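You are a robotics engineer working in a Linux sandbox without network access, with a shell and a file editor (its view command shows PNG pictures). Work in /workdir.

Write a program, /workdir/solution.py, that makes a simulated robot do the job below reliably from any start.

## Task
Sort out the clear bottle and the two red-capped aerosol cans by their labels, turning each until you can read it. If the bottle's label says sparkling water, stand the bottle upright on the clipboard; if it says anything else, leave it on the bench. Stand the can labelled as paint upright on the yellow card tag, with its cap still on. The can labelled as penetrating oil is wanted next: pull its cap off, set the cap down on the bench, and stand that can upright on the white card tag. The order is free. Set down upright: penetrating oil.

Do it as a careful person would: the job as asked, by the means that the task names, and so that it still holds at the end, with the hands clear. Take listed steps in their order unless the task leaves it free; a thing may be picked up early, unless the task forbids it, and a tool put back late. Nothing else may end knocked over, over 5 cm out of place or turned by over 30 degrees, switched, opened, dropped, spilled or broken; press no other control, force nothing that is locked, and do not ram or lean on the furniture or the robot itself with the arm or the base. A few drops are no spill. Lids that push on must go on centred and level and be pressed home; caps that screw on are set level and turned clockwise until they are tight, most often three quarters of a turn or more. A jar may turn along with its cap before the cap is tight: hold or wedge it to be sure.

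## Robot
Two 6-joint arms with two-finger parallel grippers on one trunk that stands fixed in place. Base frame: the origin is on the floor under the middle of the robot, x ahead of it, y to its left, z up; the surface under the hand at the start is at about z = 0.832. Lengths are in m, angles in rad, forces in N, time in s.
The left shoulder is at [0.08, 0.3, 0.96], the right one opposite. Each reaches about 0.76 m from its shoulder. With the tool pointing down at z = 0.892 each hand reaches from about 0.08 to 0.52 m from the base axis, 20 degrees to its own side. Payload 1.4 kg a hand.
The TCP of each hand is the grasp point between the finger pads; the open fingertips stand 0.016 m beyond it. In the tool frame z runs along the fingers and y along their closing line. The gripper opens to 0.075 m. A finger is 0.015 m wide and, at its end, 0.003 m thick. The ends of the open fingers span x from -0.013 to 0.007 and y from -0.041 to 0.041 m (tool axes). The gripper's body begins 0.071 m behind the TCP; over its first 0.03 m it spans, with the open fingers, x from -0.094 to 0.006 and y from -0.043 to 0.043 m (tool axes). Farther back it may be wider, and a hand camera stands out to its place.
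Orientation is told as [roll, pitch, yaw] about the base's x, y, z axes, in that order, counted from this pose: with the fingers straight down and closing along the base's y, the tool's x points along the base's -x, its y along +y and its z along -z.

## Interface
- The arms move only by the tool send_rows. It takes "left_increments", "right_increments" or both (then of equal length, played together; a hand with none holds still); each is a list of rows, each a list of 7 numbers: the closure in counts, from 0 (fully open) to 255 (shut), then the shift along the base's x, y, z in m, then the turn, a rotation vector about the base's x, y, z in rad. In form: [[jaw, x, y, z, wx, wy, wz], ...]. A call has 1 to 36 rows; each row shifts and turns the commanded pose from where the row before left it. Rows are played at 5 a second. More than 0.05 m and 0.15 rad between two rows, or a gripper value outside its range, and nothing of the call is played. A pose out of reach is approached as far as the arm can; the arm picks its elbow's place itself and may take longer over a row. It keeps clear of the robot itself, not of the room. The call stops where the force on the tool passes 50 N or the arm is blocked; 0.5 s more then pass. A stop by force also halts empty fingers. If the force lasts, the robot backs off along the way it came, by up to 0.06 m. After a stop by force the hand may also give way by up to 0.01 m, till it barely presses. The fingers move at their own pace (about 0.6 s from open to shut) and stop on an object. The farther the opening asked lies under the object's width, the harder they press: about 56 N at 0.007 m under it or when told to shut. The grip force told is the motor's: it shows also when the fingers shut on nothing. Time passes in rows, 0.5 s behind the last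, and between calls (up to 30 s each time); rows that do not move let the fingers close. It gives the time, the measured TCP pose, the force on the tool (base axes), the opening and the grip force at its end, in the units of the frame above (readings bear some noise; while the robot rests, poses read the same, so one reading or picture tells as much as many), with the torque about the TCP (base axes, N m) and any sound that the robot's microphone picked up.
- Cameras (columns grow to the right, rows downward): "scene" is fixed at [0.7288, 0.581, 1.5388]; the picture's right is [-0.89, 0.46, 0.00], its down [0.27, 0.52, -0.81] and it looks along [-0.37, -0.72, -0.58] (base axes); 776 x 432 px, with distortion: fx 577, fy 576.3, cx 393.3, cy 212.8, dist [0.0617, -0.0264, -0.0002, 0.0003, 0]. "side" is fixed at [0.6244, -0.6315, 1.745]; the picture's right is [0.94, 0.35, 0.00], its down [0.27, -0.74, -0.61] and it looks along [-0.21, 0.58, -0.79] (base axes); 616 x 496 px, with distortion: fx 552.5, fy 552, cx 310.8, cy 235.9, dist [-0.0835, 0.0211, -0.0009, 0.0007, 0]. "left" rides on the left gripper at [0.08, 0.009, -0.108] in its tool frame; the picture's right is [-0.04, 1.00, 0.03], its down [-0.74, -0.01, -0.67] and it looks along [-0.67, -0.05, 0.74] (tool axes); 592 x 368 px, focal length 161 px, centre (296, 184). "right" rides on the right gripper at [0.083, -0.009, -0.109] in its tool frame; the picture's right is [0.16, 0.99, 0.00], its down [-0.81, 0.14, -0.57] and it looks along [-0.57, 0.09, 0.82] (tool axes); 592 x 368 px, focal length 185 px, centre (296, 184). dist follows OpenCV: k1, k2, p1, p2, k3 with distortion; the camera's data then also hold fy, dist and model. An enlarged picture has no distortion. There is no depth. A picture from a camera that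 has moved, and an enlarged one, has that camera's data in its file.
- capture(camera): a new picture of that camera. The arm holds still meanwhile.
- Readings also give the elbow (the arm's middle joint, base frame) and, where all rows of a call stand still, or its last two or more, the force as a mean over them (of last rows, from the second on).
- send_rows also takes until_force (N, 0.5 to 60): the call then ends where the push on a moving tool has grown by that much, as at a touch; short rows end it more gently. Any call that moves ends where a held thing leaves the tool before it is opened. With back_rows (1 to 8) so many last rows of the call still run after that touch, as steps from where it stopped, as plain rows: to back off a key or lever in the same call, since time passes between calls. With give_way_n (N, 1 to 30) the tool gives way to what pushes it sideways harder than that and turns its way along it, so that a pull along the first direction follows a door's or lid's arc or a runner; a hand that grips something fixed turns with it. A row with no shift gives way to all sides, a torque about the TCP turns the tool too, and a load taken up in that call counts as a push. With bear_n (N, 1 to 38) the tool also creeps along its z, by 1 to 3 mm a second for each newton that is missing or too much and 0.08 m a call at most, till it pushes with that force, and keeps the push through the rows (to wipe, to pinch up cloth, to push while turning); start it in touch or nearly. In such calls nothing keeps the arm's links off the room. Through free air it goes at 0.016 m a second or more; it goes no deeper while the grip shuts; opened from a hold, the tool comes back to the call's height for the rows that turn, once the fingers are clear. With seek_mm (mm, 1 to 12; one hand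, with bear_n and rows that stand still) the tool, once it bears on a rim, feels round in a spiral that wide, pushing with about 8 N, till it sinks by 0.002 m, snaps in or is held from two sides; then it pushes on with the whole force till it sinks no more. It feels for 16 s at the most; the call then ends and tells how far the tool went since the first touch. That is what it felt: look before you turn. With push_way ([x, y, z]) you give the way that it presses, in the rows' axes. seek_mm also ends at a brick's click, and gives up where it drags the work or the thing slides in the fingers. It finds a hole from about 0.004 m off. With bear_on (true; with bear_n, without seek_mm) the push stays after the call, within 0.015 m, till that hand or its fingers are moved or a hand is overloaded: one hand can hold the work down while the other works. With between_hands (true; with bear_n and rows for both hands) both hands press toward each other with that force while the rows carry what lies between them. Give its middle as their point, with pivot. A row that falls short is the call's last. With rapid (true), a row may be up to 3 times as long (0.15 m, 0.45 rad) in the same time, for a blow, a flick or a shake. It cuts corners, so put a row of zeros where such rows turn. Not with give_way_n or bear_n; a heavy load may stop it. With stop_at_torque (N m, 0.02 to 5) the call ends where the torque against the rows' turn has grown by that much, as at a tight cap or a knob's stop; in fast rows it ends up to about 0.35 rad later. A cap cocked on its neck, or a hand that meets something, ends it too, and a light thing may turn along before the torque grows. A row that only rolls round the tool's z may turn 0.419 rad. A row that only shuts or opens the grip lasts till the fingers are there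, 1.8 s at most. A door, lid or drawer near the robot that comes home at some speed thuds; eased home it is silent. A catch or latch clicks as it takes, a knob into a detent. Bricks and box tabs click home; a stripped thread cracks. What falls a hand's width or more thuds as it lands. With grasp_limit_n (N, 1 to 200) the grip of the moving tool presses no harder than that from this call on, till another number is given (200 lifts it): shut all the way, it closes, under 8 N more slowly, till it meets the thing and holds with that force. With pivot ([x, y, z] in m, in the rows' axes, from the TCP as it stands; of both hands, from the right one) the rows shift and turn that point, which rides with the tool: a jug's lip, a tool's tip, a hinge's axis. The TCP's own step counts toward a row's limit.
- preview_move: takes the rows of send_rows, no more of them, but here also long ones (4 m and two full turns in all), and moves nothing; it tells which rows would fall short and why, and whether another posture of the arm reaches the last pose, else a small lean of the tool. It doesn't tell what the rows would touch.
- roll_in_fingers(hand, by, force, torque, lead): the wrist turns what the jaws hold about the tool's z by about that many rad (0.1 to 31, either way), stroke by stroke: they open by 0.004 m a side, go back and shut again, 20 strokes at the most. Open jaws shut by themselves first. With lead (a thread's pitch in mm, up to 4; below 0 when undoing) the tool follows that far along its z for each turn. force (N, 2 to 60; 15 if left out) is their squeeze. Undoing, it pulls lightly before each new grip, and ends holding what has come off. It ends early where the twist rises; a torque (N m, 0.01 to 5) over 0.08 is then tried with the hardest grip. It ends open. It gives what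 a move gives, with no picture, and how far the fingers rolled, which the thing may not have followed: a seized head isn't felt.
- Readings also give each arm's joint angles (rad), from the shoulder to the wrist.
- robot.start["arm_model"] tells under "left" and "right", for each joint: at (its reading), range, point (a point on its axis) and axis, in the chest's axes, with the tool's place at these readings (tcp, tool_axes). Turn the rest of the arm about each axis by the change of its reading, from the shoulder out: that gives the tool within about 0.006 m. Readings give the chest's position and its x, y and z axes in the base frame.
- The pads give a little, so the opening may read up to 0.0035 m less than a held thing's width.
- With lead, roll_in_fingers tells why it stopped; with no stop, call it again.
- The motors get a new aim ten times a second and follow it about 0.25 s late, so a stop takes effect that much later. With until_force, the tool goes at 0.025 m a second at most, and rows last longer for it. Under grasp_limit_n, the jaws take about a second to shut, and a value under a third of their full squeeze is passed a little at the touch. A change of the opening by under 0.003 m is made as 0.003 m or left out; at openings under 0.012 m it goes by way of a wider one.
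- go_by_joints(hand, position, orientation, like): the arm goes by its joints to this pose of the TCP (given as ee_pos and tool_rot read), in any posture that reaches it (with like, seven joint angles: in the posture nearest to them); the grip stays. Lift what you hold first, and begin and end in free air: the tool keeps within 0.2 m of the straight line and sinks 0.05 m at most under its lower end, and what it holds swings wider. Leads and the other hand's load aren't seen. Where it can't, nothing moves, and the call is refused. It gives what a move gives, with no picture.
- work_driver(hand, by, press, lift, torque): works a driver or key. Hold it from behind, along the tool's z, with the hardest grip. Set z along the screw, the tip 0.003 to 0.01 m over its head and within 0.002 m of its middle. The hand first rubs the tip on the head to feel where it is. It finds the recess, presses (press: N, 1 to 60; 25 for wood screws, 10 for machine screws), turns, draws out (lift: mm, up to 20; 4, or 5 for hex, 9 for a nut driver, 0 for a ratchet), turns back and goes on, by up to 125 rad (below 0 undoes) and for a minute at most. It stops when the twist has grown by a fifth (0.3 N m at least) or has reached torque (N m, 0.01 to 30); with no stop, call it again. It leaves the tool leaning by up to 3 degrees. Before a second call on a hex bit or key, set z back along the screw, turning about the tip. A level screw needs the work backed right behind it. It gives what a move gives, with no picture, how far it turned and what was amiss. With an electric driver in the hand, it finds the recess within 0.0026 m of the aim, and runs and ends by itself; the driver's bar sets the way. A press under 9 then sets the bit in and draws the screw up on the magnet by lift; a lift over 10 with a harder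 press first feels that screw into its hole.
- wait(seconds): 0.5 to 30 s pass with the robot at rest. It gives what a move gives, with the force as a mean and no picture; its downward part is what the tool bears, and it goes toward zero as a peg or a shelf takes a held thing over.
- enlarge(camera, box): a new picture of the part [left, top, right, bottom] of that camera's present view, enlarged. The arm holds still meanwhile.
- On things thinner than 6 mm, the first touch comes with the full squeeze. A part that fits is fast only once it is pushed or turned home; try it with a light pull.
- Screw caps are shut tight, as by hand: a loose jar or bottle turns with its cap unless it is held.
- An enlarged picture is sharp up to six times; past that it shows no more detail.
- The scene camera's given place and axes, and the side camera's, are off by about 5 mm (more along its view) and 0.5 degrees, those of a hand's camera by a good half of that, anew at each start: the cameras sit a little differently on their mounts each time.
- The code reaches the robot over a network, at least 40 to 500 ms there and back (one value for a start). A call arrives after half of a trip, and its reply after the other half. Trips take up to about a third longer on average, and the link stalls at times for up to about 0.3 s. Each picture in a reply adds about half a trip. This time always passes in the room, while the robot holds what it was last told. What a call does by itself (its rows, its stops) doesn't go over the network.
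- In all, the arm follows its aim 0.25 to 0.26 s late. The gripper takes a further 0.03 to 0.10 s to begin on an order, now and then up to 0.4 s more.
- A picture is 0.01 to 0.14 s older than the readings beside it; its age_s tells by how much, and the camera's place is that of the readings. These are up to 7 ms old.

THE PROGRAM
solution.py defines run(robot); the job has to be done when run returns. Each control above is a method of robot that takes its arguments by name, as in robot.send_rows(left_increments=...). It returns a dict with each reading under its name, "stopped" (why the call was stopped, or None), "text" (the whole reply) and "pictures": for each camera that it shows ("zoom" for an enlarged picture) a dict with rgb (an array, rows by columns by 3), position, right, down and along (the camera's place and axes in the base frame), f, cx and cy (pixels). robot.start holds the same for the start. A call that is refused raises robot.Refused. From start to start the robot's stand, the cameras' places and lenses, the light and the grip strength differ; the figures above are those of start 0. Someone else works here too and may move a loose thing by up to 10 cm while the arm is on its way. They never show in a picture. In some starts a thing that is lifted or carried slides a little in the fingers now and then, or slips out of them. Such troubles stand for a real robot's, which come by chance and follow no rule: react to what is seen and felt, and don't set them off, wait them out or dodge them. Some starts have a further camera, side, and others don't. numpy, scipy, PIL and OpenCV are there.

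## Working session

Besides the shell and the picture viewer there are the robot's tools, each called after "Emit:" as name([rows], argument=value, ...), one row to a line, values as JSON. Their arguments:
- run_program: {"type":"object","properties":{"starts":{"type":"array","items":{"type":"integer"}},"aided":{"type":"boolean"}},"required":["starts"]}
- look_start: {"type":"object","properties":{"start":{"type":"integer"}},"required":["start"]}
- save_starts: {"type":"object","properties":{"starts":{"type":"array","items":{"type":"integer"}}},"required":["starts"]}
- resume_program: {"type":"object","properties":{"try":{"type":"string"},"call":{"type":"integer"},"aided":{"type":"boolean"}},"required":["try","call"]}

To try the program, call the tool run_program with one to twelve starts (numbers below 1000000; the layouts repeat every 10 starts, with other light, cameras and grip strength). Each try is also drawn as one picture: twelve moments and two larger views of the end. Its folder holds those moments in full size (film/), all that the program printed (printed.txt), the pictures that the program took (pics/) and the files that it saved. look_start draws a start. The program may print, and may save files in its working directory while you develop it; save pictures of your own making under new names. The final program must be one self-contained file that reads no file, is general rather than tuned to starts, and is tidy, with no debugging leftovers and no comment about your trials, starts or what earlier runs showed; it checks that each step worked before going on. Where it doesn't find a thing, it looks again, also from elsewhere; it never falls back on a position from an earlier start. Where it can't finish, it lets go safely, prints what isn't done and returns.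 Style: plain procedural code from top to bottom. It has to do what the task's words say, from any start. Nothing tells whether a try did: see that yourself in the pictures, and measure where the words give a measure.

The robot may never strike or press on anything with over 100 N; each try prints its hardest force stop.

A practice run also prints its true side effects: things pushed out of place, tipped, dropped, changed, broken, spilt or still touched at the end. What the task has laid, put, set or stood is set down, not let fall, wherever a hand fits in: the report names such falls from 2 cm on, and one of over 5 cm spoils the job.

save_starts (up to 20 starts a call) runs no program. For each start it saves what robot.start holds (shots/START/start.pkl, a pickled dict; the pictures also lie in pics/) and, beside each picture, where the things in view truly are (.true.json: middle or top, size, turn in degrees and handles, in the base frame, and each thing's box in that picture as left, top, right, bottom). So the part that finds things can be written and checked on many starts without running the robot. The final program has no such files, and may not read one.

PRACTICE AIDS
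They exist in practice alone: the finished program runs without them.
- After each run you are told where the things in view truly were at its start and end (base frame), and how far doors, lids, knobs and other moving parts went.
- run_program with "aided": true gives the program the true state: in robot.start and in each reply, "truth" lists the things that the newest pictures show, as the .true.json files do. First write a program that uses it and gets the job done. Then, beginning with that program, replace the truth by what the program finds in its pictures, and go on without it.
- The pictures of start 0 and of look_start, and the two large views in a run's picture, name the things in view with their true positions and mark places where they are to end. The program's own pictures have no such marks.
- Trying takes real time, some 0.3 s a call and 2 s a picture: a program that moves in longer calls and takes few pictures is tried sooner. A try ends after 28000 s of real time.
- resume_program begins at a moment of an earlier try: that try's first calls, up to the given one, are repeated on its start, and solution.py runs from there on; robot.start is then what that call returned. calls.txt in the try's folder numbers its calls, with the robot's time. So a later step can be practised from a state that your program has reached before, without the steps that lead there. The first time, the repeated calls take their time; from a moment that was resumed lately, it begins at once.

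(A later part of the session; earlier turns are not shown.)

```bash
cd /workdir; cat src/40_survey.py src/50_label.py
```

```text
# ---------------------------------------------------------------- finding things and places

# Flat places: half length and width of the card or paper, how far these may vary, and the surface's height.
TAG = {"half": (0.0635, 0.038), "spread": 0.002, "top": 0.001, "within": 0.018}
SHEET = {"half": (0.145, 0.102), "spread": 0.02, "top": 0.005, "within": 0.03}


def colour_peaks(pic, shape, bench):
    """Spots on the bench where a thing of that shape would explain the colour seen, best first."""
    x, y = np.meshgrid(np.arange(0.24, 0.8, 0.007), np.arange(-0.65, 0.65, 0.007))
    feet = np.stack([x, y, bench + 0 * x], -1)
    colour = colour_map(pic["rgb"], shape["colour"])
    on, around = [sample(colour, project(pic, feet[..., None, :] + part)).mean(-1)
                  for part in patch_points(shape, pic["position"] - feet)]
    score = cv2.GaussianBlur(on - 0.7 * around, (0, 0), 0.5)
    peaks = (score >= cv2.dilate(score, np.ones((15, 15)))) & (score > 0.33)
    return feet[peaks][np.argsort(-score[peaks])]


def measure(cell, camera, shapes, spot, shift, depth, lean=0.13, strictness=1.0):
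    """The fit of the shape that a close-up of the spot shows, or None where it shows none of them."""
    pic = close_up(cell, camera, spot, 0.03 + shift, -shift, max(shape["height"] for shape in shapes) + shift / 2)
    if pic is None:
        return None
    fits = sorted((dict(fit_round(pic, shape, spot, shift, depth, lean if camera in SIDE else 0.015), shape=shape)
                   for shape in shapes), key=lambda fit: -fit["score"])
    print("fit", camera, [(f["shape"]["height"], round(f["score"], 2), round(float(f["colour"]), 2), round(float(f["seen"]), 2)) for f in fits], np.round((fits[0]["foot"] - spot) * 1e3), np.round(np.degrees(fits[0]["axis"][:2]), 1))  # DEV
    cell.setdefault("fits", []).append((camera, spot, fits))  # DEV
    return fits[0] if fits[0]["score"] >= strictness * fits[0]["shape"]["sure"] else None


def foot_at_height(cell, camera, fit, height):
    """Where a fitted thing is, given that it is upright and its foot at that height."""
    if camera in SIDE:
        pos = tool(cell, camera)[0]
        return np.r_[(pos + turned(np.cross(fit["axis"], UP)) @ (fit["foot"] - pos))[:2], height]
    eye, half = lens(cell, camera)["position"], fit["shape"]["height"] / 2
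    ray = fit["foot"] + half * fit["axis"] - eye
    return np.r_[eye[:2] + ray[:2] * (height + half - eye[2]) / ray[2], height]


def align_hand(cell, hand, fit, foot):
    """Corrects the hand's pose so that the thing its camera has fitted stands upright on that foot."""
    pos, rot = tool(cell, hand)
    righting = turned(np.cross(fit["axis"], UP))
    cell["trim"][hand] = cell["trim"][hand] @ rot.T @ righting @ rot
    cell["offset"][hand] = cell["offset"][hand] + foot - pos - righting @ (fit["foot"] - pos)


def in_plain_sight(cell, thing, target, eyes, margin):
    """Tells for each eye whether nothing else stands within the margin of its line of sight to a target point."""
    line = target + np.linspace(0, 0.85, 30)[:, None] * (eyes - target)[..., None, :]
    return clearance(line, margin, standing(cell, thing)) > 0


def find_standing(cell, camera, pic, thing, taken):
    """The thing's fit in this camera, or None. It's sought where it was, then wherever its colour shows."""
    patch = np.mean(thing["shapes"][0]["patch"][1:]) * UP
    spots = [spot for spot in colour_peaks(pic, thing["shapes"][0], cell["bench"])
             if in_plain_sight(cell, thing, spot + patch, pic["position"], 0)]
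    if thing["at"] is not None:
        spots = [thing["at"]] + [spot for spot in spots if 0.025 < dist(spot, thing["at"]) < 0.5]
    for spot in [spot for spot in spots if all(dist(spot, at) > 0.055 for at in taken)][:4]:
        fit = measure(cell, camera, thing["shapes"], spot, *((0.05, 0.1) if camera in SIDE else (0.035, 0.05)))
        if fit and (fit["colour"] > 0.15) == fit["shape"]["capped"]:
            fit["at"] = foot_at_height(cell, camera, fit, cell["bench"])
            if all(dist(fit["at"], at) > 0.055 for at in taken):
                return fit
    return None


def top_view(pic, bench, solids):
    """The bench from above, less what the solids (clouds of points) hide, and where it shows wood and paper."""
    centre = np.array([0.55, 0.0, bench])
    view = facing(pic, centre, 0.66, 0.34, 0.002, centre + [-0.01, 0, 50])
    for points in solids:
        rise = np.minimum((points[:, 2:] - bench) / (pic["position"][2] - bench), 0.9)
        shadow = points + (points - pic["position"]) * rise / (1 - rise)
        cv2.fillConvexPoly(view["valid"], cv2.convexHull(np.int32(np.rint(project(view, shadow)))), 0)
    middle = np.s_[20:-85, 80:-80]
    wood = np.median(np.r_[view["rgb"][middle][view["valid"][middle] > 0], [[128, 128, 128]]], 0)
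    r, g, b = np.moveaxis(np.log((view["rgb"] + 4) / (wood + 4)), -1, 0)
    kinds = {"white": ramp(b, 0.3, 0.55) * ramp(b - g, -0.15, -0.03) * ramp(r, 0, 0.15),
             "yellow": ramp(g, 0.1, 0.3) * ramp(g - b, 0.1, 0.25),
             "wood": ramp(np.abs(r - g), 0.22, 0.14) * ramp(np.abs(g - b), 0.25, 0.15) * ramp(g, -0.9, -0.6)}
    return dict(view, **{name: cv2.morphologyEx(np.float32(kind), cv2.MORPH_CLOSE, np.ones((7, 7)))
                         for name, kind in kinds.items()})


def share_of(view, kind, points):
    """The share of that kind of surface at those of the points that the top view shows."""
    uv = project(view, points)
    shown = sample(view["valid"], uv)
    return np.sum(shown * sample(view[kind], uv)) / max(shown.sum(), 0.15 * shown.size)


def has_left(view, place, now):
    """Tells whether bare wood shows where the place lay and, by a new sighting, lies no more."""
    ways_then, ways_now = [ahead(state["turn"] + np.array([0, np.pi / 2])) for state in (place, now)]
    points = place["at"] + (np.mgrid[-0.9:0.9:19j, -0.9:0.9:19j].reshape(2, -1).T * place["half"]) @ ways_then
    uncovered = points[np.any(np.abs((points - now["at"]) @ ways_now.T) > place["half"], 1)]
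    return len(uncovered) == 0 or share_of(view, "wood", uncovered) > 0.55


def find_flat(view, bench, place, taken):
    """The tag or clipboard as a top view shows it, not far from where it was and off the spots taken, or None."""
    (length, width), spread = place["half"], place["spread"]
    valid, paper = view["valid"][::2, ::2], view[place["colour"]][::2, ::2]
    span = 0.004 * np.arange(-int(375 * (length + spread)) - 3, int(375 * (length + spread)) + 4)
    grid = span[None, :, None] * view["right"] + span[:, None, None] * view["down"]
    turns, scores = np.radians(np.arange(0, 180, 6)), []
    for turn in turns:
        out = np.maximum(np.abs(grid @ ahead(turn)) - length, np.abs(grid @ ahead(turn + np.pi / 2)) - width)
        core, ring = np.float32(out < -spread / 2), np.float32(np.abs(out - spread - 0.007) < 0.005)
        scores.append(cv2.filter2D(valid * (2 * paper - 1), -1, core / core.sum(), borderType=cv2.BORDER_CONSTANT)
                      + cv2.filter2D(valid * (0.2 - 2.2 * paper), -1, ring / ring.sum()))
    rows, cols = 2 * np.indices(paper.shape) + 0.5
    spots = np.stack([0.55 - 0.002 * (rows - view["cy"]), -0.002 * (cols - view["cx"]), bench + 0 * rows], -1)
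    scores, tensor, best = np.array(scores), edge_tensor(view), None
    for at in taken:
        scores[:, dist(spots, at) < 0.16] = -1
    if place["at"] is not None:
        scores[:, dist(spots, place["at"]) > 0.16] = -1
    along, across = [np.linspace(-1, 1, int(half / 0.002)) * (1 - 0.016 / half) for half in (length, width)]
    rim = np.array([(t, s, 0) for s in (1, -1) for t in along] + [(s, t, 1) for s in (1, -1) for t in across])
    for _ in range(3):
        k, row, col = np.unravel_index(np.argmax(scores), scores.shape)
        score, middle = scores[k, row, col], spots[row, col]
        scores[:, max(row - 12, 0):row + 13, max(col - 12, 0):col + 13] = -1

        def curve(q):
            ways = ahead(turns[k] + q[2] + np.array([0, np.pi / 2]))
            edge = (1 + q[3]) * (rim[:, :2] * place["half"]) @ ways
            return middle + np.r_[q[:2], 0] + edge, ways[np.int32(rim[:, 2])]

        q, support = snap(view, tensor, curve, np.zeros(4), [0.03, 0.03, 0.2, spread / length], 3 + 150 * spread)
        shown = sample(view["valid"], project(view, curve(q)[0]))
        edges = support.sum() / max(shown.sum(), 1)
        least = min(support[rim[:, 2] == side].sum() for side in (0, 1))
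        wood = share_of(view, "wood", np.vstack([curve(q + [0, 0, 0, out / width])[0] for out in (0.012, 0.024)]))
        now = {"at": middle + np.r_[q[:2], 0], "turn": turns[k] + q[2], "score": score + edges + wood,
               "clear": score > 0.6}
        print("flat", place["name"], np.round(middle[:2] + q[:2], 3), "score %.2f edges %.2f least %.1f shown %.2f wood %.2f" % (score, edges, least, shown.mean(), wood)) if score > 0.2 else 0  # DEV
        if (score > 0.3 and edges > 0.45 and least > 4 and wood > 0.45 and (best is None or now["score"] > best["score"])
                and (place["at"] is None or dist(place["at"], now["at"]) < 0.04 or has_left(view, place, now))):
            best = now
    return best


def scan(cell, camera):
    """What one camera finds of the things and places, by name."""
    wide = cell["robot"].capture(camera=camera)["pictures"][camera]
    fits = {}
    for thing in cell["things"]:
        others = [fits.get(other["name"], other)["at"] for other in cell["things"] if other is not thing]
        fit = thing["shapes"] and find_standing(cell, camera, corrected(cell, camera, wide), thing,
                                                [at for at in others if at is not None])
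        if fit:
            fits[thing["name"]] = fit
    seen = {name: {"at": fit["at"], "shape": fit["shape"], "clear": fit["seen"] > 0.7} for name, fit in fits.items()}
    if camera in SIDE:
        plumb = max((fits[thing["name"]] for thing in containers(cell) if thing["name"] in fits),
                    key=lambda fit: fit["score"] * fit["seen"], default=None)
        if plumb is None:
            return {}
        align_hand(cell, camera, plumb, plumb["at"])
    hiding = list(seen.values()) + [thing for thing in standing(cell) if thing["name"] not in seen]
    solids = [np.vstack([thing["at"] + (thing["shape"]["radius"] + 0.004) * ahead(np.arange(0, 6.3, 0.3)) + z * UP
                         for z in (0, thing["shape"]["height"])]) for thing in hiding]
    if camera not in SIDE:
        cube = 2 * np.indices((2, 2, 2)).reshape(3, 8).T - 1
        solids += [centre + radius * cube for centre, radius in zip(*arm_balls(cell))]
    pic = corrected(cell, camera, wide)
    view = top_view(pic, cell["bench"], solids)
    for place in cell["places"]:
        alike = [seen.get(other["name"], other)["at"] for other in cell["places"]
                 if other is not place and other["colour"] == place["colour"]]
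        found = find_flat(view, cell["bench"], place, [at for at in alike if at is not None])
        if found:
            ray = pic["position"] - found["at"]
            seen[place["name"]] = dict(found, at=found["at"] + ray * [1, 1, 0] * place["top"] / ray[2])
    return seen


def survey(cell, needed, every_camera=False):
    """Finds all anew, camera by camera, then from elsewhere if a needed item is missing. Gives the names found."""
    items = {item["name"]: item for item in cell["things"] + cell["places"]}
    wanted = {item["name"] for item in needed}
    of_the_job = {item["name"] for item in containers(cell) + cell["places"]}
    looks = [(camera, None) for camera in cell["fixed"] + list(SIDE)]
    looks += [(hand, np.array([x, y * SIDE[hand], cell["bench"] + 0.3, heading * SIDE[hand], dip]))
              for x, y, heading, dip in ((0.3, 0.06, -0.1, 0.8), (0.38, 0.38, -0.7, 0.55)) for hand in SIDE]
    found = set()
    for camera, pose in looks:
        if found >= wanted and (pose is not None or found >= of_the_job and not every_camera):
            break
        if pose is not None:
            travel(cell, camera, pose)
        seen = scan(cell, camera)
        common = [items[name]["at"] - seen[name]["at"] for name in (found & set(seen)) - {"clipboard", "flask"}]
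        shift = np.median(common, 0) if common else np.zeros(3)
        cell["offset"][camera] = cell["offset"][camera] + shift
        cell.setdefault("scans", []).append((camera, seen, cell.pop("fits", [])))  # DEV
        for name in set(seen) - found:
            was, now = items[name]["at"], seen[name]["at"] + shift
            doubt = 0.045 if camera in SIDE else 0.0 if seen[name]["clear"] else 0.02
            if was is None or "shape" in seen[name] or dist(was, now) >= doubt:
                items[name].update(seen[name], at=now, camera=camera)
        found |= set(seen)
        if pose is not None:
            park(cell, camera)
    print("survey", {n: np.round(items[n]["at"][:2], 3).tolist() for n in sorted(found)}, {c: np.round(s * 1e3).tolist() for c, s in cell["offset"].items()})  # DEV
    return found


# ---------------------------------------------------------------- reading labels

LABEL_LOW, LABEL_HIGH, LABEL_PIXEL = 0.055, 0.128, 0.0002


def unrolled(pic, fit, low=LABEL_LOW, high=LABEL_HIGH, pixel=LABEL_PIXEL):
    """The side of a container that faces the camera, laid flat."""
    rot, radius = turned(np.cross(UP, fit["axis"])), fit["shape"]["radius"]
    angle = bearing((pic["position"] - fit["foot"]) @ rot) + np.arange(-1.25, 1.25, pixel / radius)
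    points = radius * ahead(angle) + np.arange(high, low, -pixel)[:, None, None] * UP
    return cv2.remap(pic["rgb"], np.float32(project(pic, fit["foot"] + points @ rot.T)), None, cv2.INTER_CUBIC,
                     borderMode=cv2.BORDER_REPLICATE)


def letter_shape(letter, stroke, narrowing):
    """A letter drawn light on dark, with capitals 14 pixels high."""
    canvas = np.zeros((220, 200), np.uint8)
    cv2.putText(canvas, letter, (30, 140), cv2.FONT_HERSHEY_SIMPLEX, 4, 255, 2)
    canvas = cv2.resize(canvas, None, fx=narrowing, fy=1, interpolation=cv2.INTER_AREA)
    canvas = cv2.dilate(np.float32(canvas > 0), cv2.getStructuringElement(cv2.MORPH_ELLIPSE, (stroke, stroke)))
    inked = np.flatnonzero(canvas.any(0))
    canvas = canvas[42 - stroke // 2:(168 if letter.islower() else 154) + stroke // 2, inked[0] - 10:inked[-1] + 11]
    scale = 14 / (86 + stroke)
    return cv2.GaussianBlur(cv2.resize(canvas, None, fx=scale, fy=scale, interpolation=cv2.INTER_AREA), (0, 0), 0.8)


def word_score(sheet, word):
    """How well the word's letters, one after the other, match some line of print on the sheet; 1 at the most."""
    grey, best = cv2.cvtColor(np.float32(sheet), cv2.COLOR_RGB2GRAY), 0.0
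    styles = [[letter_shape(letter, stroke, narrowing) for letter in text]
              for text in (word.capitalize(), word.upper()) for stroke in (9, 19) for narrowing in (0.7, 0.9, 1.1)]
    for capital in np.geomspace(0.0036, 0.016, 16):
        scale = 14 * LABEL_PIXEL / capital
        page = cv2.GaussianBlur(cv2.resize(grey, None, fx=scale, fy=scale, interpolation=cv2.INTER_AREA), (0, 0), 0.6)
        page += np.float32(4 * (np.indices(page.shape).sum(0) % 2))  # keeps blank paper from matching
        page = cv2.copyMakeBorder(page, 0, 24, 0, 24, cv2.BORDER_REPLICATE)
        for letters in styles:
            total, size = 0.0, (page.shape[0] - 24, page.shape[1] - 24)
            for letter in letters:
                match = cv2.matchTemplate(page, letter, cv2.TM_CCOEFF_NORMED)[:size[0], :size[1]]
                match = cv2.dilate(np.dstack([match, -match]), np.ones((3, 1)))
                total = cv2.erode(total + (1 - match) ** 2 / len(letters), np.ones((1, 3)))
                step = letter.shape[1] - 1
                total = np.pad(total[:, :-step], ((0, 0), (step, 0), (0, 0)), constant_values=1)
            best = max(best, 1 - np.sqrt(total.min()))
    return best


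def label_sheet(cell, camera, thing):
    """The label's side that this camera sees, laid flat, or None."""
    fit = measure(cell, camera, thing["shapes"], thing["at"], 0.055, 0.05)
    pic = fit and close_up(cell, camera, fit["foot"] + 0.09 * (fit["axis"] - UP), 0.035, LABEL_LOW, LABEL_HIGH)
    return unrolled(pic, fit) if pic else None


def next_vantage(cell, thing, viewed):
    """A hand and a pose above the bench from which its camera sees a side not yet viewed, or None."""
    side, far, skew, dip = (axis.ravel() for axis in np.meshgrid(
        np.radians(np.arange(70, 291, 5)), (0.25, 0.31, 0.38), np.linspace(-0.75, 0.75, 7), (0.55, 0.75, 0.95)))
    around = shifted(pose_at(thing["at"] + far[:, None] * ahead(side), side - np.pi + skew, dip), back=-0.13)
    news = np.min(np.abs(wrap(side[:, None] - np.array(viewed))), 1, initial=1.5)
    best = (0, None)
    for hand in SIDE:
        poses = overhead(cell, hand, around)
        view, (pos, rot), axes = lens(cell, hand), tool(cell, hand), axes_of(poses)
        eyes = poses[:, :3] + axes @ ((view["position"] - pos) @ rot)
        ends = (thing["at"] + np.array([[0.0], [thing["shape"]["height"]]]) * UP - poses[:, None, :3]) @ axes
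        slack, centres, radii = posture(hand, poses)
        good = (inside(view, project(view, pos + ends @ rot.T), 12).all(1) & (np.abs(poses[:, 1]) < 0.45)
                & in_plain_sight(cell, thing, thing["at"] + 0.09 * UP, eyes, 0.024)
                & (slack > 0.08) & (clearance(centres, radii, standing(cell)) > 0.03))
        merit = good * (news > 0.3) * (1 + news - far - 0.15 * np.abs(skew))
        if merit.max() > best[0]:
            best = (merit.max(), (hand, poses[np.argmax(merit)]))
    return best[1]
```

```bash
cd /workdir; cat src/60_plan.py src/70_handle.py
```

```text
# ---------------------------------------------------------------- choosing grips and routes

DIP, CAP_DIP = 0.27, 0.8
STANDOFF, LIFT, CAP_RISE = 0.085, 0.028, 0.05
TOO_RISKY = 500
HEADINGS = np.radians(np.arange(-100, 101, 10))
GRID = np.stack(np.meshgrid(np.arange(0.26, 0.77, 0.02), np.arange(-0.54, 0.55, 0.02), 0.0, indexing="ij"), -1)


def other_hand(hand):
    return "left" if hand == "right" else "right"


def on_clipboard(cell, ends, sides):
    board = named(cell, "clipboard")
    return [board["at"] + end * ahead(board["turn"]) + side * ahead(board["turn"] + np.pi / 2)
            for end in (-ends, ends) for side in (-sides, sides)]


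def obstacles(cell, thing):
    """All that stands on the bench but the thing, and both ends of the clipboard, one of which has the clip."""
    clip = {"radius": 0.03, "height": 0.02}
    return standing(cell, thing) + [{"at": at, "shape": clip} for at in on_clipboard(cell, 0.14, 0.03)]


def hazard(cell, hand, poses, thing, hanging=None, other_pose=None):
    """The risk of poses, 0 where joints and room are ample. The thing hangs that far below the tool, if it's held."""
    slack, centres, radii = posture(hand, poses)
    room = np.min(np.maximum(centres[..., 0] - STAND_FRONT, centres[..., 2] - STAND_TOP) - radii, -1)
    room = np.minimum(room, clearance(centres, radii, obstacles(cell, thing)))
    if hanging:
        bottom = poses[..., None, :3] - (hanging - 0.02) * UP
        room = np.minimum(room, clearance(bottom, thing["shape"]["radius"], obstacles(cell, thing)))
    other_pose = pose_of(cell, other_hand(hand)) if other_pose is None else other_pose
    for centre, radius in zip(*posture(other_hand(hand), other_pose)[1:]):
        room = np.minimum(room, np.min(np.linalg.norm(centres - centre, axis=-1) - radii, -1) - radius)
    return (30 * ramp(room, 0.05, 0) ** 3 + 4 * ramp(slack, 0.35, 0.05) ** 2
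            + ramp(np.abs(centres[..., 1]).max(-1), 0.4, 0.55) + TOO_RISKY * ((room < 0.003) | (slack < 0.06)))


def stance_risk(cell, hand, poses, thing, other_pose=None):
    """The risk of coming down behind the thing and going in to these poses, or of leaving them."""
    behind = shifted(poses, back=STANDOFF)
    way = np.stack([poses, shifted(poses, back=STANDOFF / 2), behind, overhead(cell, hand, behind)])
    return hazard(cell, hand, way, thing, other_pose=other_pose).sum(0)


def grip_poses(cell, thing, spot):
    return pose_at(spot * [1, 1, 0] + (cell["bench"] + thing["shape"]["grip"]) * UP, HEADINGS, DIP)


def cap_poses(spot, shape, headings):
    """Poses for holding a cap that tops this shape on this spot."""
    return shifted(pose_at(spot + (shape["height"] - 0.02) * UP, headings, CAP_DIP), back=0.01)


def cap_way(pulls, shape):
    """From poses for pulling a cap: those above the nozzle, past the can with the wrist eased, and low beside it."""
    past = shifted(pulls, back=0.095, up=CAP_RISE) * [1, 1, 1, 0.78, 1]
    beside = shifted(past, up=LIFT - CAP_RISE - shape["height"] + shape["cap"]["height"])
    return np.stack([shifted(pulls, up=CAP_RISE), past, beside])


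def outside_bench(cell, spots):
    """How far the spots lie outside the part of the bench that is known from what stands and lies on it."""
    known = [item["at"] for item in standing(cell) + cell["places"]] + cell["stands"] + on_clipboard(cell, 0.08, 0.05)
    hull = cv2.convexHull(np.float32(known)[:, :2].copy())
    return -np.apply_along_axis(lambda spot: cv2.pointPolygonTest(hull, spot[:2], True), -1, spots)


def tolls_for(cell, hand, thing):
    """The risk of carrying the thing low through each pose of the grid."""
    poses = shifted(grip_poses(cell, thing, GRID), up=LIFT)
    return (hazard(cell, hand, poses, thing, thing["shape"]["grip"])
            + 12 * ramp(outside_bench(cell, GRID), 0.01, 0.08) ** 2)


def route(cell, hand, thing, tolls, start, goal):
    """The least risky low route of the thing in this hand: its cost, and the tool's poses from grip to release."""
    ends = [grip_poses(cell, thing, spot) for spot in (start, goal)]
    first, last = [np.unravel_index(np.argmin(dist(GRID, spot)), GRID.shape[:2]) for spot in (start, goal)]
    steps = np.linalg.norm((np.indices((3, 3, 3)).T - 1) * [0.3, 0.3, 0.35], axis=-1).T
    costs = np.full(tolls.shape, 10.0 * TOO_RISKY)
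    costs[last] = stance_risk(cell, hand, ends[1], thing)
    for _ in range(80):
        costs = np.minimum(costs, ndimage.grey_erosion(costs, structure=-steps) + tolls)
    totals = costs[first] + stance_risk(cell, hand, ends[0], thing)
    nodes, walled = [np.r_[first, np.argmin(totals)]], np.pad(costs, 1, constant_values=np.inf)
    while totals.min() < TOO_RISKY and tuple(nodes[-1][:2]) != last:
        around = walled[tuple(slice(k, k + 3) for k in nodes[-1])] + steps
        around[1, 1, 1] = np.inf
        nodes.append(nodes[-1] + np.unravel_index(np.argmin(around), around.shape) - 1)
    between = grip_poses(cell, thing, GRID)[tuple(np.transpose(nodes))][1:-1]
    return totals.min(), np.vstack([ends[0][nodes[0][2]], between, ends[1][nodes[-1][2]]])


def legs_of(path):
    """The ends of short legs along the smoothed path."""
    smooth = ndimage.gaussian_filter1d(path, 1.0, axis=0, mode="nearest")
    return [*smooth[-3:0:-2][::-1], path[-1]]


def free_spots(cell, thing):
    """Spots known to be flat and free, since a container has stood there or they are paper."""
    spots = cell["stands"] + [place["at"] for place in cell["places"] if place["at"] is not None]
    return [spot for spot in spots if all(dist(spot, other["at"]) > 0.09 for other in standing(cell, thing))]


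def plan_carry(cell, thing, goal):
    """Cost, hand and path for taking the thing to the goal, or to a spot from which a new grip gets it there."""
    tolls = {hand: tolls_for(cell, hand, thing) for hand in SIDE}

    def best(start, end):
        routes = {hand: route(cell, hand, thing, tolls[hand], start, end) for hand in SIDE}
        hand = min(SIDE, key=lambda hand: routes[hand][0])
        return {"cost": routes[hand][0], "path": routes[hand][1], "hand": hand, "thing": thing}

    plans = [best(thing["at"], goal)]
    if plans[0]["cost"] > 60:
        for spot in free_spots(cell, thing):
            if min(dist(spot, thing["at"]), dist(spot, goal)) > 0.05:
                leg = best(thing["at"], spot)
                plans.append(dict(leg, cost=leg["cost"] + best(spot, goal)["cost"] + 40))
    return min(plans, key=lambda plan: plan["cost"])


def plan_order(cell, jobs):
    """The first carry of the least risky order of these jobs, with that order's cost as its total."""
    plans = []
    for thing, place in jobs:
        plan, rest = plan_carry(cell, thing, place["at"]), [job for job in jobs if job[0] is not thing]
        at, thing["at"] = thing["at"], place["at"]
        plans.append(dict(plan, total=plan["cost"] + (0.9 * plan_order(cell, rest)["total"] if rest else 0)))
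        thing["at"] = at
    return min(plans, key=lambda plan: plan["total"])


def plan_uncap(cell, can, spot):
    """Cost and poses for holding the can at that spot in one hand and its cap in the other, fingers just apart."""
    plans, askew = [], np.radians(np.arange(-10, 11, 5))
    for holder in SIDE:
        for heading in -SIDE[holder] * np.radians(np.arange(50, 131, 5)):
            hold = shifted(pose_at(spot + 0.097 * UP, heading, 0.22), back=0.006)
            pulls = cap_poses(spot, can["shape"], wrap(heading + np.pi + askew))
            costs = (stance_risk(cell, holder, hold, can) + 400 * askew ** 2
                     + stance_risk(cell, other_hand(holder), pulls, can, other_pose=hold)
                     + hazard(cell, other_hand(holder), cap_way(pulls, can["shape"]), can, other_pose=hold).sum(0))
            plans.append({"cost": costs.min(), "holder": holder, "hold": hold, "pull": pulls[np.argmin(costs)]})
    return min(plans, key=lambda plan: plan["cost"])


def off_paper(cell, spot):
    """Tells whether a can or cap on that spot is clear of the tags and the clipboard."""
    return all(np.any(np.abs(ahead(place["turn"] + np.array([0, np.pi / 2])) @ (spot - place["at"]))
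                      > np.add(place["half"], place["spread"] + 0.048)) for place in cell["places"])


def plan_cap_spot(cell, hand, cap, start, other_pose=None):
    """Cost and pose for setting the cap down on bare bench, best where a container has stood, from a low pose."""
    spots = [(0, spot) for spot in cell["stands"]]
    spots += [(30, np.r_[start[:2], cell["bench"]] + 0.07 * ahead(k * np.pi / 4)) for k in range(8)]
    options = [(TOO_RISKY, None)]
    for doubt, spot in spots:
        if off_paper(cell, spot) and outside_bench(cell, spot) < 0.02:
            ends = cap_poses(spot, cap["shape"], HEADINGS)
            way = np.linspace(start, shifted(ends, up=LIFT), 8)
            costs = (hazard(cell, hand, way, cap, 0.02, other_pose).sum(0) + doubt + 20 * dist(spot, start)
                     + stance_risk(cell, hand, ends, cap, other_pose) + np.abs(HEADINGS - start[3]))
            options.append((costs.min(), ends[np.argmin(costs)]))
    return min(options, key=lambda option: option[0])


def plan_cap_move(cell, cap):
    """Cost, hand and both poses for taking the loose cap up from where it stands and setting it on bare bench."""
    plans, poses = [], cap_poses(cap["at"], cap["shape"], np.radians(np.arange(-140, 141, 5)))
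    for hand in SIDE:
        risks = stance_risk(cell, hand, poses, cap)
        cost, spot = plan_cap_spot(cell, hand, cap, shifted(poses[np.argmin(risks)], up=LIFT))
        plans.append({"cost": risks.min() + cost, "hand": hand, "take": poses[np.argmin(risks)], "spot": spot})
    return min(plans, key=lambda plan: plan["cost"])


def plan_turn(cell, thing):
    """Cost, hand and path for turning the thing where it stands, by a third of a turn if there's room."""
    plans, poses = [], grip_poses(cell, thing, thing["at"])
    for hand in SIDE:
        ends, between = stance_risk(cell, hand, poses, thing), hazard(cell, hand, poses, thing)
        plans += [{"cost": ends[a] + ends[b] + between[a:b].sum() + 4 * abs(b - a - 12), "path": poses[a:b + 1],
                   "hand": hand, "thing": thing} for b in range(len(poses)) for a in range(b - 2)]
    return min(plans, key=lambda plan: plan["cost"])


# ---------------------------------------------------------------- handling things

def require(condition, otherwise):
    if not condition:
        raise RuntimeError(otherwise)


def check_unmoved(cell):
    """Raises where something shows at a new spot or is gone from plain view, but only once for the same sight."""
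    camera = cell["fixed"][0]
    seen = scan(cell, camera)
    for name, now in seen.items():
        item = named(cell, name)
        sightings = item.setdefault("sightings", [])
        if now["clear"] and item["at"] is not None:
            if dist([item["at"]] + sightings, now["at"]).min() > 0.01 + item["within"]:
                sightings.append(now["at"])
                raise RuntimeError(name + " seems to have moved")
    (centres, radii), eye = arm_balls(cell), lens(cell, camera)["position"]
    for thing in containers(cell):
        if thing["name"] not in seen and thing["camera"] == camera and not thing.get("missed"):
            sight = np.linspace(thing["at"] + np.outer([0.02, 0.1, 0.18], UP), eye, 40)
            thing["missed"] = np.min(np.linalg.norm(sight[..., None, :] - centres, axis=-1) - radii) > 0.03
            require(not thing["missed"], thing["name"] + " is no longer seen where it was")


def grasp(cell, hand, thing, pose, squeeze):
    """Comes down behind the thing, goes in round it under the hand's camera, and shuts the fingers on it."""
    behind = shifted(pose, back=STANDOFF, up=0.01)
    travel(cell, hand, overhead(cell, hand, behind))
    check_unmoved(cell)
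    cell["nearby"][hand] = thing
    move(cell, hand, behind, 0.12)
    check_unmoved(cell)
    fit = measure(cell, hand, [thing["shape"]], thing["at"], 0.04, 0.04, strictness=0.7)
    require(fit, thing["name"] + " isn't before the hand")
    align_hand(cell, hand, fit, thing["at"])
    for back in (0.055, 0.032):
        move(cell, hand, shifted(pose, back=back), 0.05)
        fit = measure(cell, hand, [thing["shape"]], thing["at"], 0.012, 0.008, 0.03, strictness=0.6)
        require(fit, thing["name"] + " isn't before the hand")
        cell["offset"][hand] = cell["offset"][hand] + thing["at"] - foot_at_height(cell, hand, fit, thing["at"][2])
    move(cell, hand, shifted(pose, back=-0.002), 0.05)
    require(dist(pose_of(cell, hand), pose) < 0.01, "the hand didn't get round " + thing["name"])
    set_jaws(cell, hand, SHUT, grasp_limit_n=squeeze)
    require(0.045 < gap(cell, hand) < 0.072, "the fingers missed " + thing["name"])
    cell["grip"][hand] = {"floor": pose_of(cell, hand)[2], "slid": 0.0, "picture": None}


def look_for_slide(cell, hand):
    """How far the held container has slid down in the fingers, by its look in the hand's camera then and now."""
    grip, thing = cell["grip"][hand], cell["nearby"][hand]
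    fit, height = {"foot": thing["at"], "axis": UP, "shape": thing["shape"]}, thing["shape"]["grip"]
    sheets = [unrolled(dict(grip["picture"], rgb=pic["rgb"]), fit, height - 0.11, height + 0.045, 0.0005)
              for pic in (grip["picture"], picture(cell, hand))]
    then, now = [np.tanh(cv2.Sobel(cv2.GaussianBlur(np.log(np.float32(sheet) + 20), (0, 0), 2), -1, 0, 1))
                 for sheet in sheets]
    _, likeness, _, (_, row) = cv2.minMaxLoc(cv2.matchTemplate(now[:, 15:-15], then[10:180, 25:-25],
                                                               cv2.TM_CCOEFF_NORMED))
    grip["slid"] = 0.0005 * (row - 10) if likeness > 0.3 else pose_of(cell, hand)[2] - grip["floor"]
    print("slide %.1f likeness %.2f" % (grip["slid"] * 1e3, likeness))  # DEV
    return grip["slid"]


def look_from_outside(cell, hand):
    """Corrects the hand's place by where the fixed cameras see the container that it holds."""
    grip, thing, pose = cell["grip"][hand], cell["nearby"][hand], pose_of(cell, hand)
    foot = np.r_[pose[:2], cell["bench"] + pose[2] - grip["floor"] - grip["slid"]]
    errors = [foot_at_height(cell, camera, fit, foot[2]) - foot for camera in cell["fixed"]
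              if (fit := measure(cell, camera, [thing["shape"]], foot, 0.02, 0.02, strictness=0.85))]
    print("hover", np.round(np.array(errors) * 1e3).tolist())  # DEV
    if errors:
        cell["offset"][hand] = cell["offset"][hand] + np.mean(errors, 0)


def lift(cell, hand):
    """Takes the weight over bit by bit, so that the soft arm neither tilts nor drags the thing, and raises it."""
    start = pose_of(cell, hand)
    cell["grip"][hand]["picture"] = picture(cell, hand)
    for load in np.arange(1.6, 14, 0.8):
        bear(cell, **{hand: load})
        if pose_of(cell, hand)[2] > start[2] + 0.007:
            break
    for _ in range(4):
        move(cell, hand, shifted(start, up=LIFT), 0.06)
        if pose_of(cell, hand)[2] > start[2] + LIFT / 2:
            return
    raise RuntimeError(cell["nearby"][hand]["name"] + " didn't come up")


def set_down(cell, hand):
    """Lowers what the hand holds until it sinks no more and the bench bears its weight."""
    grip = cell["grip"][hand]
    for _ in range(4):
        pose = pose_of(cell, hand)
        above = pose[2] - grip["floor"] - grip["slid"]
        if above > 0.012:
            move(cell, hand, shifted(pose, up=0.004 - above), 0.06)
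        elif cell["load"][hand]:
            bear(cell, **{hand: 0})
    for load in np.arange(-0.7, -5, -0.7):
        height = pose_of(cell, hand)[2]
        bear(cell, **{hand: load})
        if pose_of(cell, hand)[2] > height - 0.0012:
            break
    bear(cell, **{hand: load + 1})


def let_go(cell, hand):
    """Sets down what the hand holds, opens it, backs away from the thing as far as there's room, and parks."""
    thing = cell["nearby"][hand]
    if cell["grip"][hand]:
        if gap(cell, hand) > 0.045:
            set_down(cell, hand)
        thing["at"] = np.r_[pose_of(cell, hand)[:2], cell["bench"]]
    if cell["jaw"][hand] != OPEN:
        set_jaws(cell, hand, OPEN)
    cell["grip"][hand], cell["nearby"][hand], cell["load"][hand] = None, None, 0
    if thing is not None:
        pose = pose_of(cell, hand)
        way = np.linspace(pose, shifted(pose, back=max(STANDOFF - dist(pose, thing["at"]), 0), up=0.02), 7)
        free = np.cumprod(hazard(cell, hand, way[1:], thing) < hazard(cell, hand, pose, thing) + TOO_RISKY / 2)
        move(cell, hand, way[free.sum()], 0.06)
    park(cell, hand)


def carry(cell, plan):
    """Carries a container low and leg by leg. One that slides far in the fingers is set down for a new grip."""
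    hand, thing, path = plan["hand"], plan["thing"], plan["path"]
    require(plan["cost"] < TOO_RISKY, "there is no safe way for " + thing["name"])
    print("carry", thing["name"], hand, round(plan["cost"]), np.round(path[[0, len(path) // 2, -1]][:, [0, 1, 3]] * [1000, 1000, 57.3]).tolist())  # DEV
    grasp(cell, hand, thing, path[0], thing["shape"]["squeeze"])
    lift(cell, hand)
    for pose, height in [(pose, LIFT) for pose in legs_of(path)] + [(path[-1], 0.008)]:
        slid = look_for_slide(cell, hand)
        if slid > 0.012 and outside_bench(cell, pose_of(cell, hand)) < 0.045:
            break
        if height < LIFT:
            look_from_outside(cell, hand)
        move(cell, hand, shifted(pose, up=cell["grip"][hand]["floor"] + slid + height - pose[2]), 0.08)
    let_go(cell, hand)


def pull_apart(cell, holder, puller):
    """One hand pulls up ever harder while the other holds down as hard, until the cap comes away."""
    start = pose_of(cell, puller)
    apart = start[2] - pose_of(cell, holder)[2]
    for force in np.arange(1.5, 26, 1.5):
        bear(cell, **{puller: force, holder: -force})
        if pose_of(cell, puller)[2] - pose_of(cell, holder)[2] > apart + 0.007:
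            cell["load"][puller] = 0
            for rise in (CAP_RISE / 2, CAP_RISE):
                move(cell, puller, shifted(start, back=0.002, up=rise), 0.08)
            return
    bear(cell, left=0, right=0)
    raise RuntimeError("the cap doesn't come off")


def put_cap(cell, hand, cap, spot):
    move(cell, hand, shifted(spot, up=LIFT), 0.1)
    require(gap(cell, hand) > 0.045, "the cap has left the fingers")
    let_go(cell, hand)
    cap["put at"] = cap["at"]


def uncap(cell, can, cap, plan):
    """One hand holds the can where it stands; the other pulls the cap off, brings it low and sets it down."""
    holder, puller, shape = plan["holder"], other_hand(plan["holder"]), can["shape"]
    cap.update(shape=shape["cap"], shapes=[], at=None)
    _, past, beside = cap_way(plan["pull"], shape)
    cost, spot = plan_cap_spot(cell, puller, cap, beside, plan["hold"])
    print("uncap", holder, round(plan["cost"]), np.degrees([plan["hold"][3], plan["pull"][3]]), round(cost), spot)  # DEV
    require(max(plan["cost"], cost) < TOO_RISKY, "there is no room to pull the cap off and set it down")
    grasp(cell, holder, can, plan["hold"], shape["squeeze"])
    grasp(cell, puller, can, plan["pull"], cap["shape"]["squeeze"])
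    can["shapes"] = [shape["bare"], shape]
    pull_apart(cell, holder, puller)
    HOOK(cell, "cap above", puller)  # DEV
    for ease in (1.0, 0.8, 0.6):
        if dist(pose_of(cell, puller), can["at"]) < 0.088:
            move(cell, puller, past * [1, 1, 1, ease, 1], 0.18)
    cell["nearby"][puller] = cap
    cell["grip"][puller]["floor"] -= shape["height"] - cap["shape"]["height"]
    HOOK(cell, "cap beside", puller)  # DEV
    move(cell, puller, beside, 0.12)
    put_cap(cell, puller, cap, spot)
    can.update(shape=shape["bare"], shapes=[shape["bare"]])
    let_go(cell, holder)


def move_cap(cell, cap, plan):
    print("movecap", plan)  # DEV
    require(plan["cost"] < TOO_RISKY, "there is no room to take the cap up")
    grasp(cell, plan["hand"], cap, plan["take"], cap["shape"]["squeeze"])
    move(cell, plan["hand"], shifted(plan["take"], up=LIFT), 0.06)
    put_cap(cell, plan["hand"], cap, plan["spot"])
```

```bash
cd /workdir; cat src/80_job.py
```

```text
# ---------------------------------------------------------------- the job

# The products: the words (or their stems) that tell them, the container they come in, and where they belong.
PRODUCTS = {"sparkling water": {"words": ("sparkling", "water"), "shape": BOTTLE, "place": "clipboard"},
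            "paint": {"words": ("paint",), "shape": TALL_CAN, "place": "yellow tag"},
            "penetrating oil": {"words": ("penetra", "oil"), "shape": SHORT_CAN, "place": "white tag"}}
BOTTLE_LABELS, CAN_LABELS = ["sparkling water"], ["paint", "penetrating oil"]


def new_cell(robot):
    """All that the program knows about the robot and the bench."""
    start = robot.start
    things = [{"name": "one can", "shapes": [TALL_CAN, SHORT_CAN], "labels": CAN_LABELS},
              {"name": "the other can", "shapes": [SHORT_CAN, TALL_CAN], "labels": CAN_LABELS},
              {"name": "the bottle", "shapes": [BOTTLE], "labels": BOTTLE_LABELS},
              {"name": "flask", "shapes": [FLASK], "within": 0.05},
              {"name": "the cap", "shapes": [], "put at": None}]
    places = [dict(SHEET, name="clipboard", colour="white"), dict(TAG, name="white tag", colour="white"),
              dict(TAG, name="yellow tag", colour="yellow")]
    return {"robot": robot, "reply": start, "fixed": [name for name in ("scene", "side") if name in start["pictures"]],
            "bench": start["right_ee_pos"][2] - 0.053,
            "things": [{"at": None, "label": None, "within": 0.015, **thing} for thing in things],
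            "places": [dict(place, at=None) for place in places], "stands": [],
            "offset": dict.fromkeys(start["pictures"], np.zeros(3)), "trim": dict.fromkeys(SIDE, np.eye(3)),
            "seat": dict.fromkeys(SIDE, np.zeros(3)), "jaw": dict.fromkeys(SIDE, OPEN), "load": dict.fromkeys(SIDE, 0),
            "nearby": dict.fromkeys(SIDE), "grip": dict.fromkeys(SIDE)}


def find_all(cell):
    for hand in SIDE:
        park(cell, hand)
        pic = picture(cell, hand)
        shift, support = camera_seat(pic, *tool(cell, hand), [pic["rgb"], cell["robot"].start["pictures"][hand]["rgb"]])
        print("seat", shift, support)  # DEV
        if support > 0.15:
            cell["seat"][hand] = cell["seat"][hand] + shift
    needed = containers(cell) + cell["places"]
    found = survey(cell, needed, every_camera=True)
    common_error = np.median(list(cell["offset"].values()), 0) * [1, 1, 0]
    cell["offset"] = {camera: offset - common_error for camera, offset in cell["offset"].items()}
    for item in cell["things"] + cell["places"]:
        item["at"] = item["at"] - common_error if item["name"] in found else None
    for item in needed:
        require(item["name"] in found, item["name"] + " isn't to be seen")


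def identify(thing, label):
    thing.update(PRODUCTS[label], label=label, shapes=[PRODUCTS[label]["shape"]])


def read_from(cell, camera, thing):
    """Tells whether this camera can read the thing's label, and notes what that says."""
    sheet = label_sheet(cell, camera, thing)
    for label in thing["labels"]:
        print("words", thing["name"], camera, label, sheet is not None and [round(float(word_score(sheet, word)), 2) for word in PRODUCTS[label]["words"]])  # DEV
        if sheet is not None and all(word_score(sheet, word) > 0.77 for word in PRODUCTS[label]["words"]):
            identify(thing, label)
    return thing["label"] is not None


def read_all_round(cell, thing):
    """Tries every camera where it is, then takes a hand's camera round the thing."""
    if any(read_from(cell, camera, thing) for camera in cell["fixed"] + list(SIDE)):
        return
    viewed = [np.pi]
    while thing["label"] is None and len(viewed) < 7 and (vantage := next_vantage(cell, thing, viewed)):
        hand, pose = vantage
        travel(cell, hand, pose)
        viewed.append(bearing(lens(cell, hand)["position"] - thing["at"]))
        print("vantage", np.degrees(viewed[-1]))  # DEV
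        read_from(cell, hand, thing)
        park(cell, hand)


def read_labels(cell):
    """Reads each label, turning its container while no side in view tells what it holds."""
    for thing in containers(cell):
        for turns in range(3):
            if thing["label"] is None and turns:
                require(thing["name"] in survey(cell, [thing]), thing["name"] + " isn't to be seen")
                carry(cell, plan_turn(cell, thing))
            if thing["label"] is None:
                read_all_round(cell, thing)
    cans = [thing for thing in containers(cell) if thing["labels"] is CAN_LABELS]
    unread = set(CAN_LABELS) - {can["label"] for can in cans}
    for can in cans:
        if can["label"] is None and len(unread) == 1:
            identify(can, unread.pop())
            print("Only one can's label could be read; the other can is taken for", can["label"])
    require(not unread, "the cans' labels couldn't be told apart")


def misplaced(cell):
    """The containers that don't stand where their labels send them, each with that place."""
    return [(thing, place) for thing in containers(cell) for place in cell["places"]
            if thing.get("place") == place["name"] and dist(thing["at"], place["at"]) > place["within"]]


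def stand_in_places(cell):
    """Carries containers until a fresh look shows each upright in its place."""
    for _ in range(12):
        found = survey(cell, containers(cell) + [place for _, place in misplaced(cell)])
        cell["stands"] += [thing["at"] for thing in containers(cell) if thing["name"] in found
                           and all(dist(thing["at"], spot) > 0.04 for spot in cell["stands"])]
        jobs = [(thing, place) for thing, place in misplaced(cell) if thing["name"] in found]
        if not jobs:
            for thing in containers(cell):
                require(thing["name"] in found, thing["name"] + " isn't seen standing")
            return
        carry(cell, plan_order(cell, jobs))
    raise RuntimeError("the containers don't stay in their places")


def open_oil_can(cell):
    """Pulls the oil can's cap off, after moving the can if both hands haven't room where it stands."""
    can = next(thing for thing in containers(cell) if thing["label"] == "penetrating oil")
    for _ in range(4):
        require(can["name"] in survey(cell, [can]), "the oil can isn't seen standing")
        if not can["shape"]["capped"]:
            return
        plan = plan_uncap(cell, can, can["at"])
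        if plan["cost"] < TOO_RISKY:
            uncap(cell, can, named(cell, "the cap"), plan)
        else:
            spot = min(free_spots(cell, can) + [can["at"]], key=lambda spot: plan_uncap(cell, can, spot)["cost"])
            require(plan_uncap(cell, can, spot)["cost"] < TOO_RISKY, "there is no room to pull the cap off")
            carry(cell, plan_carry(cell, can, spot))
    raise RuntimeError("the cap is still on")


def check_cap(cell):
    """Makes sure that the cap stands where it was put; one that fell or has shifted is taken up and set down anew."""
    cap = named(cell, "the cap")
    cap["shapes"] = [cap["shape"]]
    for _ in range(3):
        require(cap["name"] in survey(cell, [cap]), "the cap isn't seen standing")
        if cap["put at"] is not None and dist(cap["at"], cap["put at"]) < 0.04:
            return
        move_cap(cell, cap, plan_cap_move(cell, cap))
    raise RuntimeError("the cap doesn't stay where it is put")


def attempt(cell, step, tries=6):
    """Tells whether the step succeeded in a few tries; after a failed one both hands let go safely."""
    troubles = (RuntimeError, ValueError, cv2.error, cell["robot"].Refused)
    for _ in range(tries):
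        try:
            step(cell)
            return True
        except troubles as trouble:
            print("Trouble:", trouble)
        for hand in 2 * sorted(SIDE, key=lambda hand: -pose_of(cell, hand)[2]):
            try:
                let_go(cell, hand)
            except troubles as trouble:
                print("Trouble in letting go:", trouble)
    return False


def run(robot):
    cell = new_cell(robot)
    if not attempt(cell, find_all):
        print("Not done: the containers and their places weren't all found, so nothing is sorted.")
        return
    if not attempt(cell, read_labels):
        print("Not done: the labels couldn't be read, so nothing is sorted.")
        return
    if named(cell, "the bottle")["label"] is None:
        print("No side of the bottle reads sparkling water, so it stays on the bench.")
    attempt(cell, stand_in_places)
    if not attempt(cell, open_oil_can):
        print("Not done: the oil can's cap isn't off.")
    elif not attempt(cell, check_cap, 3):
        print("Not done: the cap isn't seen set down on the bench.")
    if not attempt(cell, stand_in_places):
        print("Not done: not every container is seen standing in its place.")
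        for thing, place in misplaced(cell):
            print("Not done: the", thing["label"], "isn't on the", place["name"])
```

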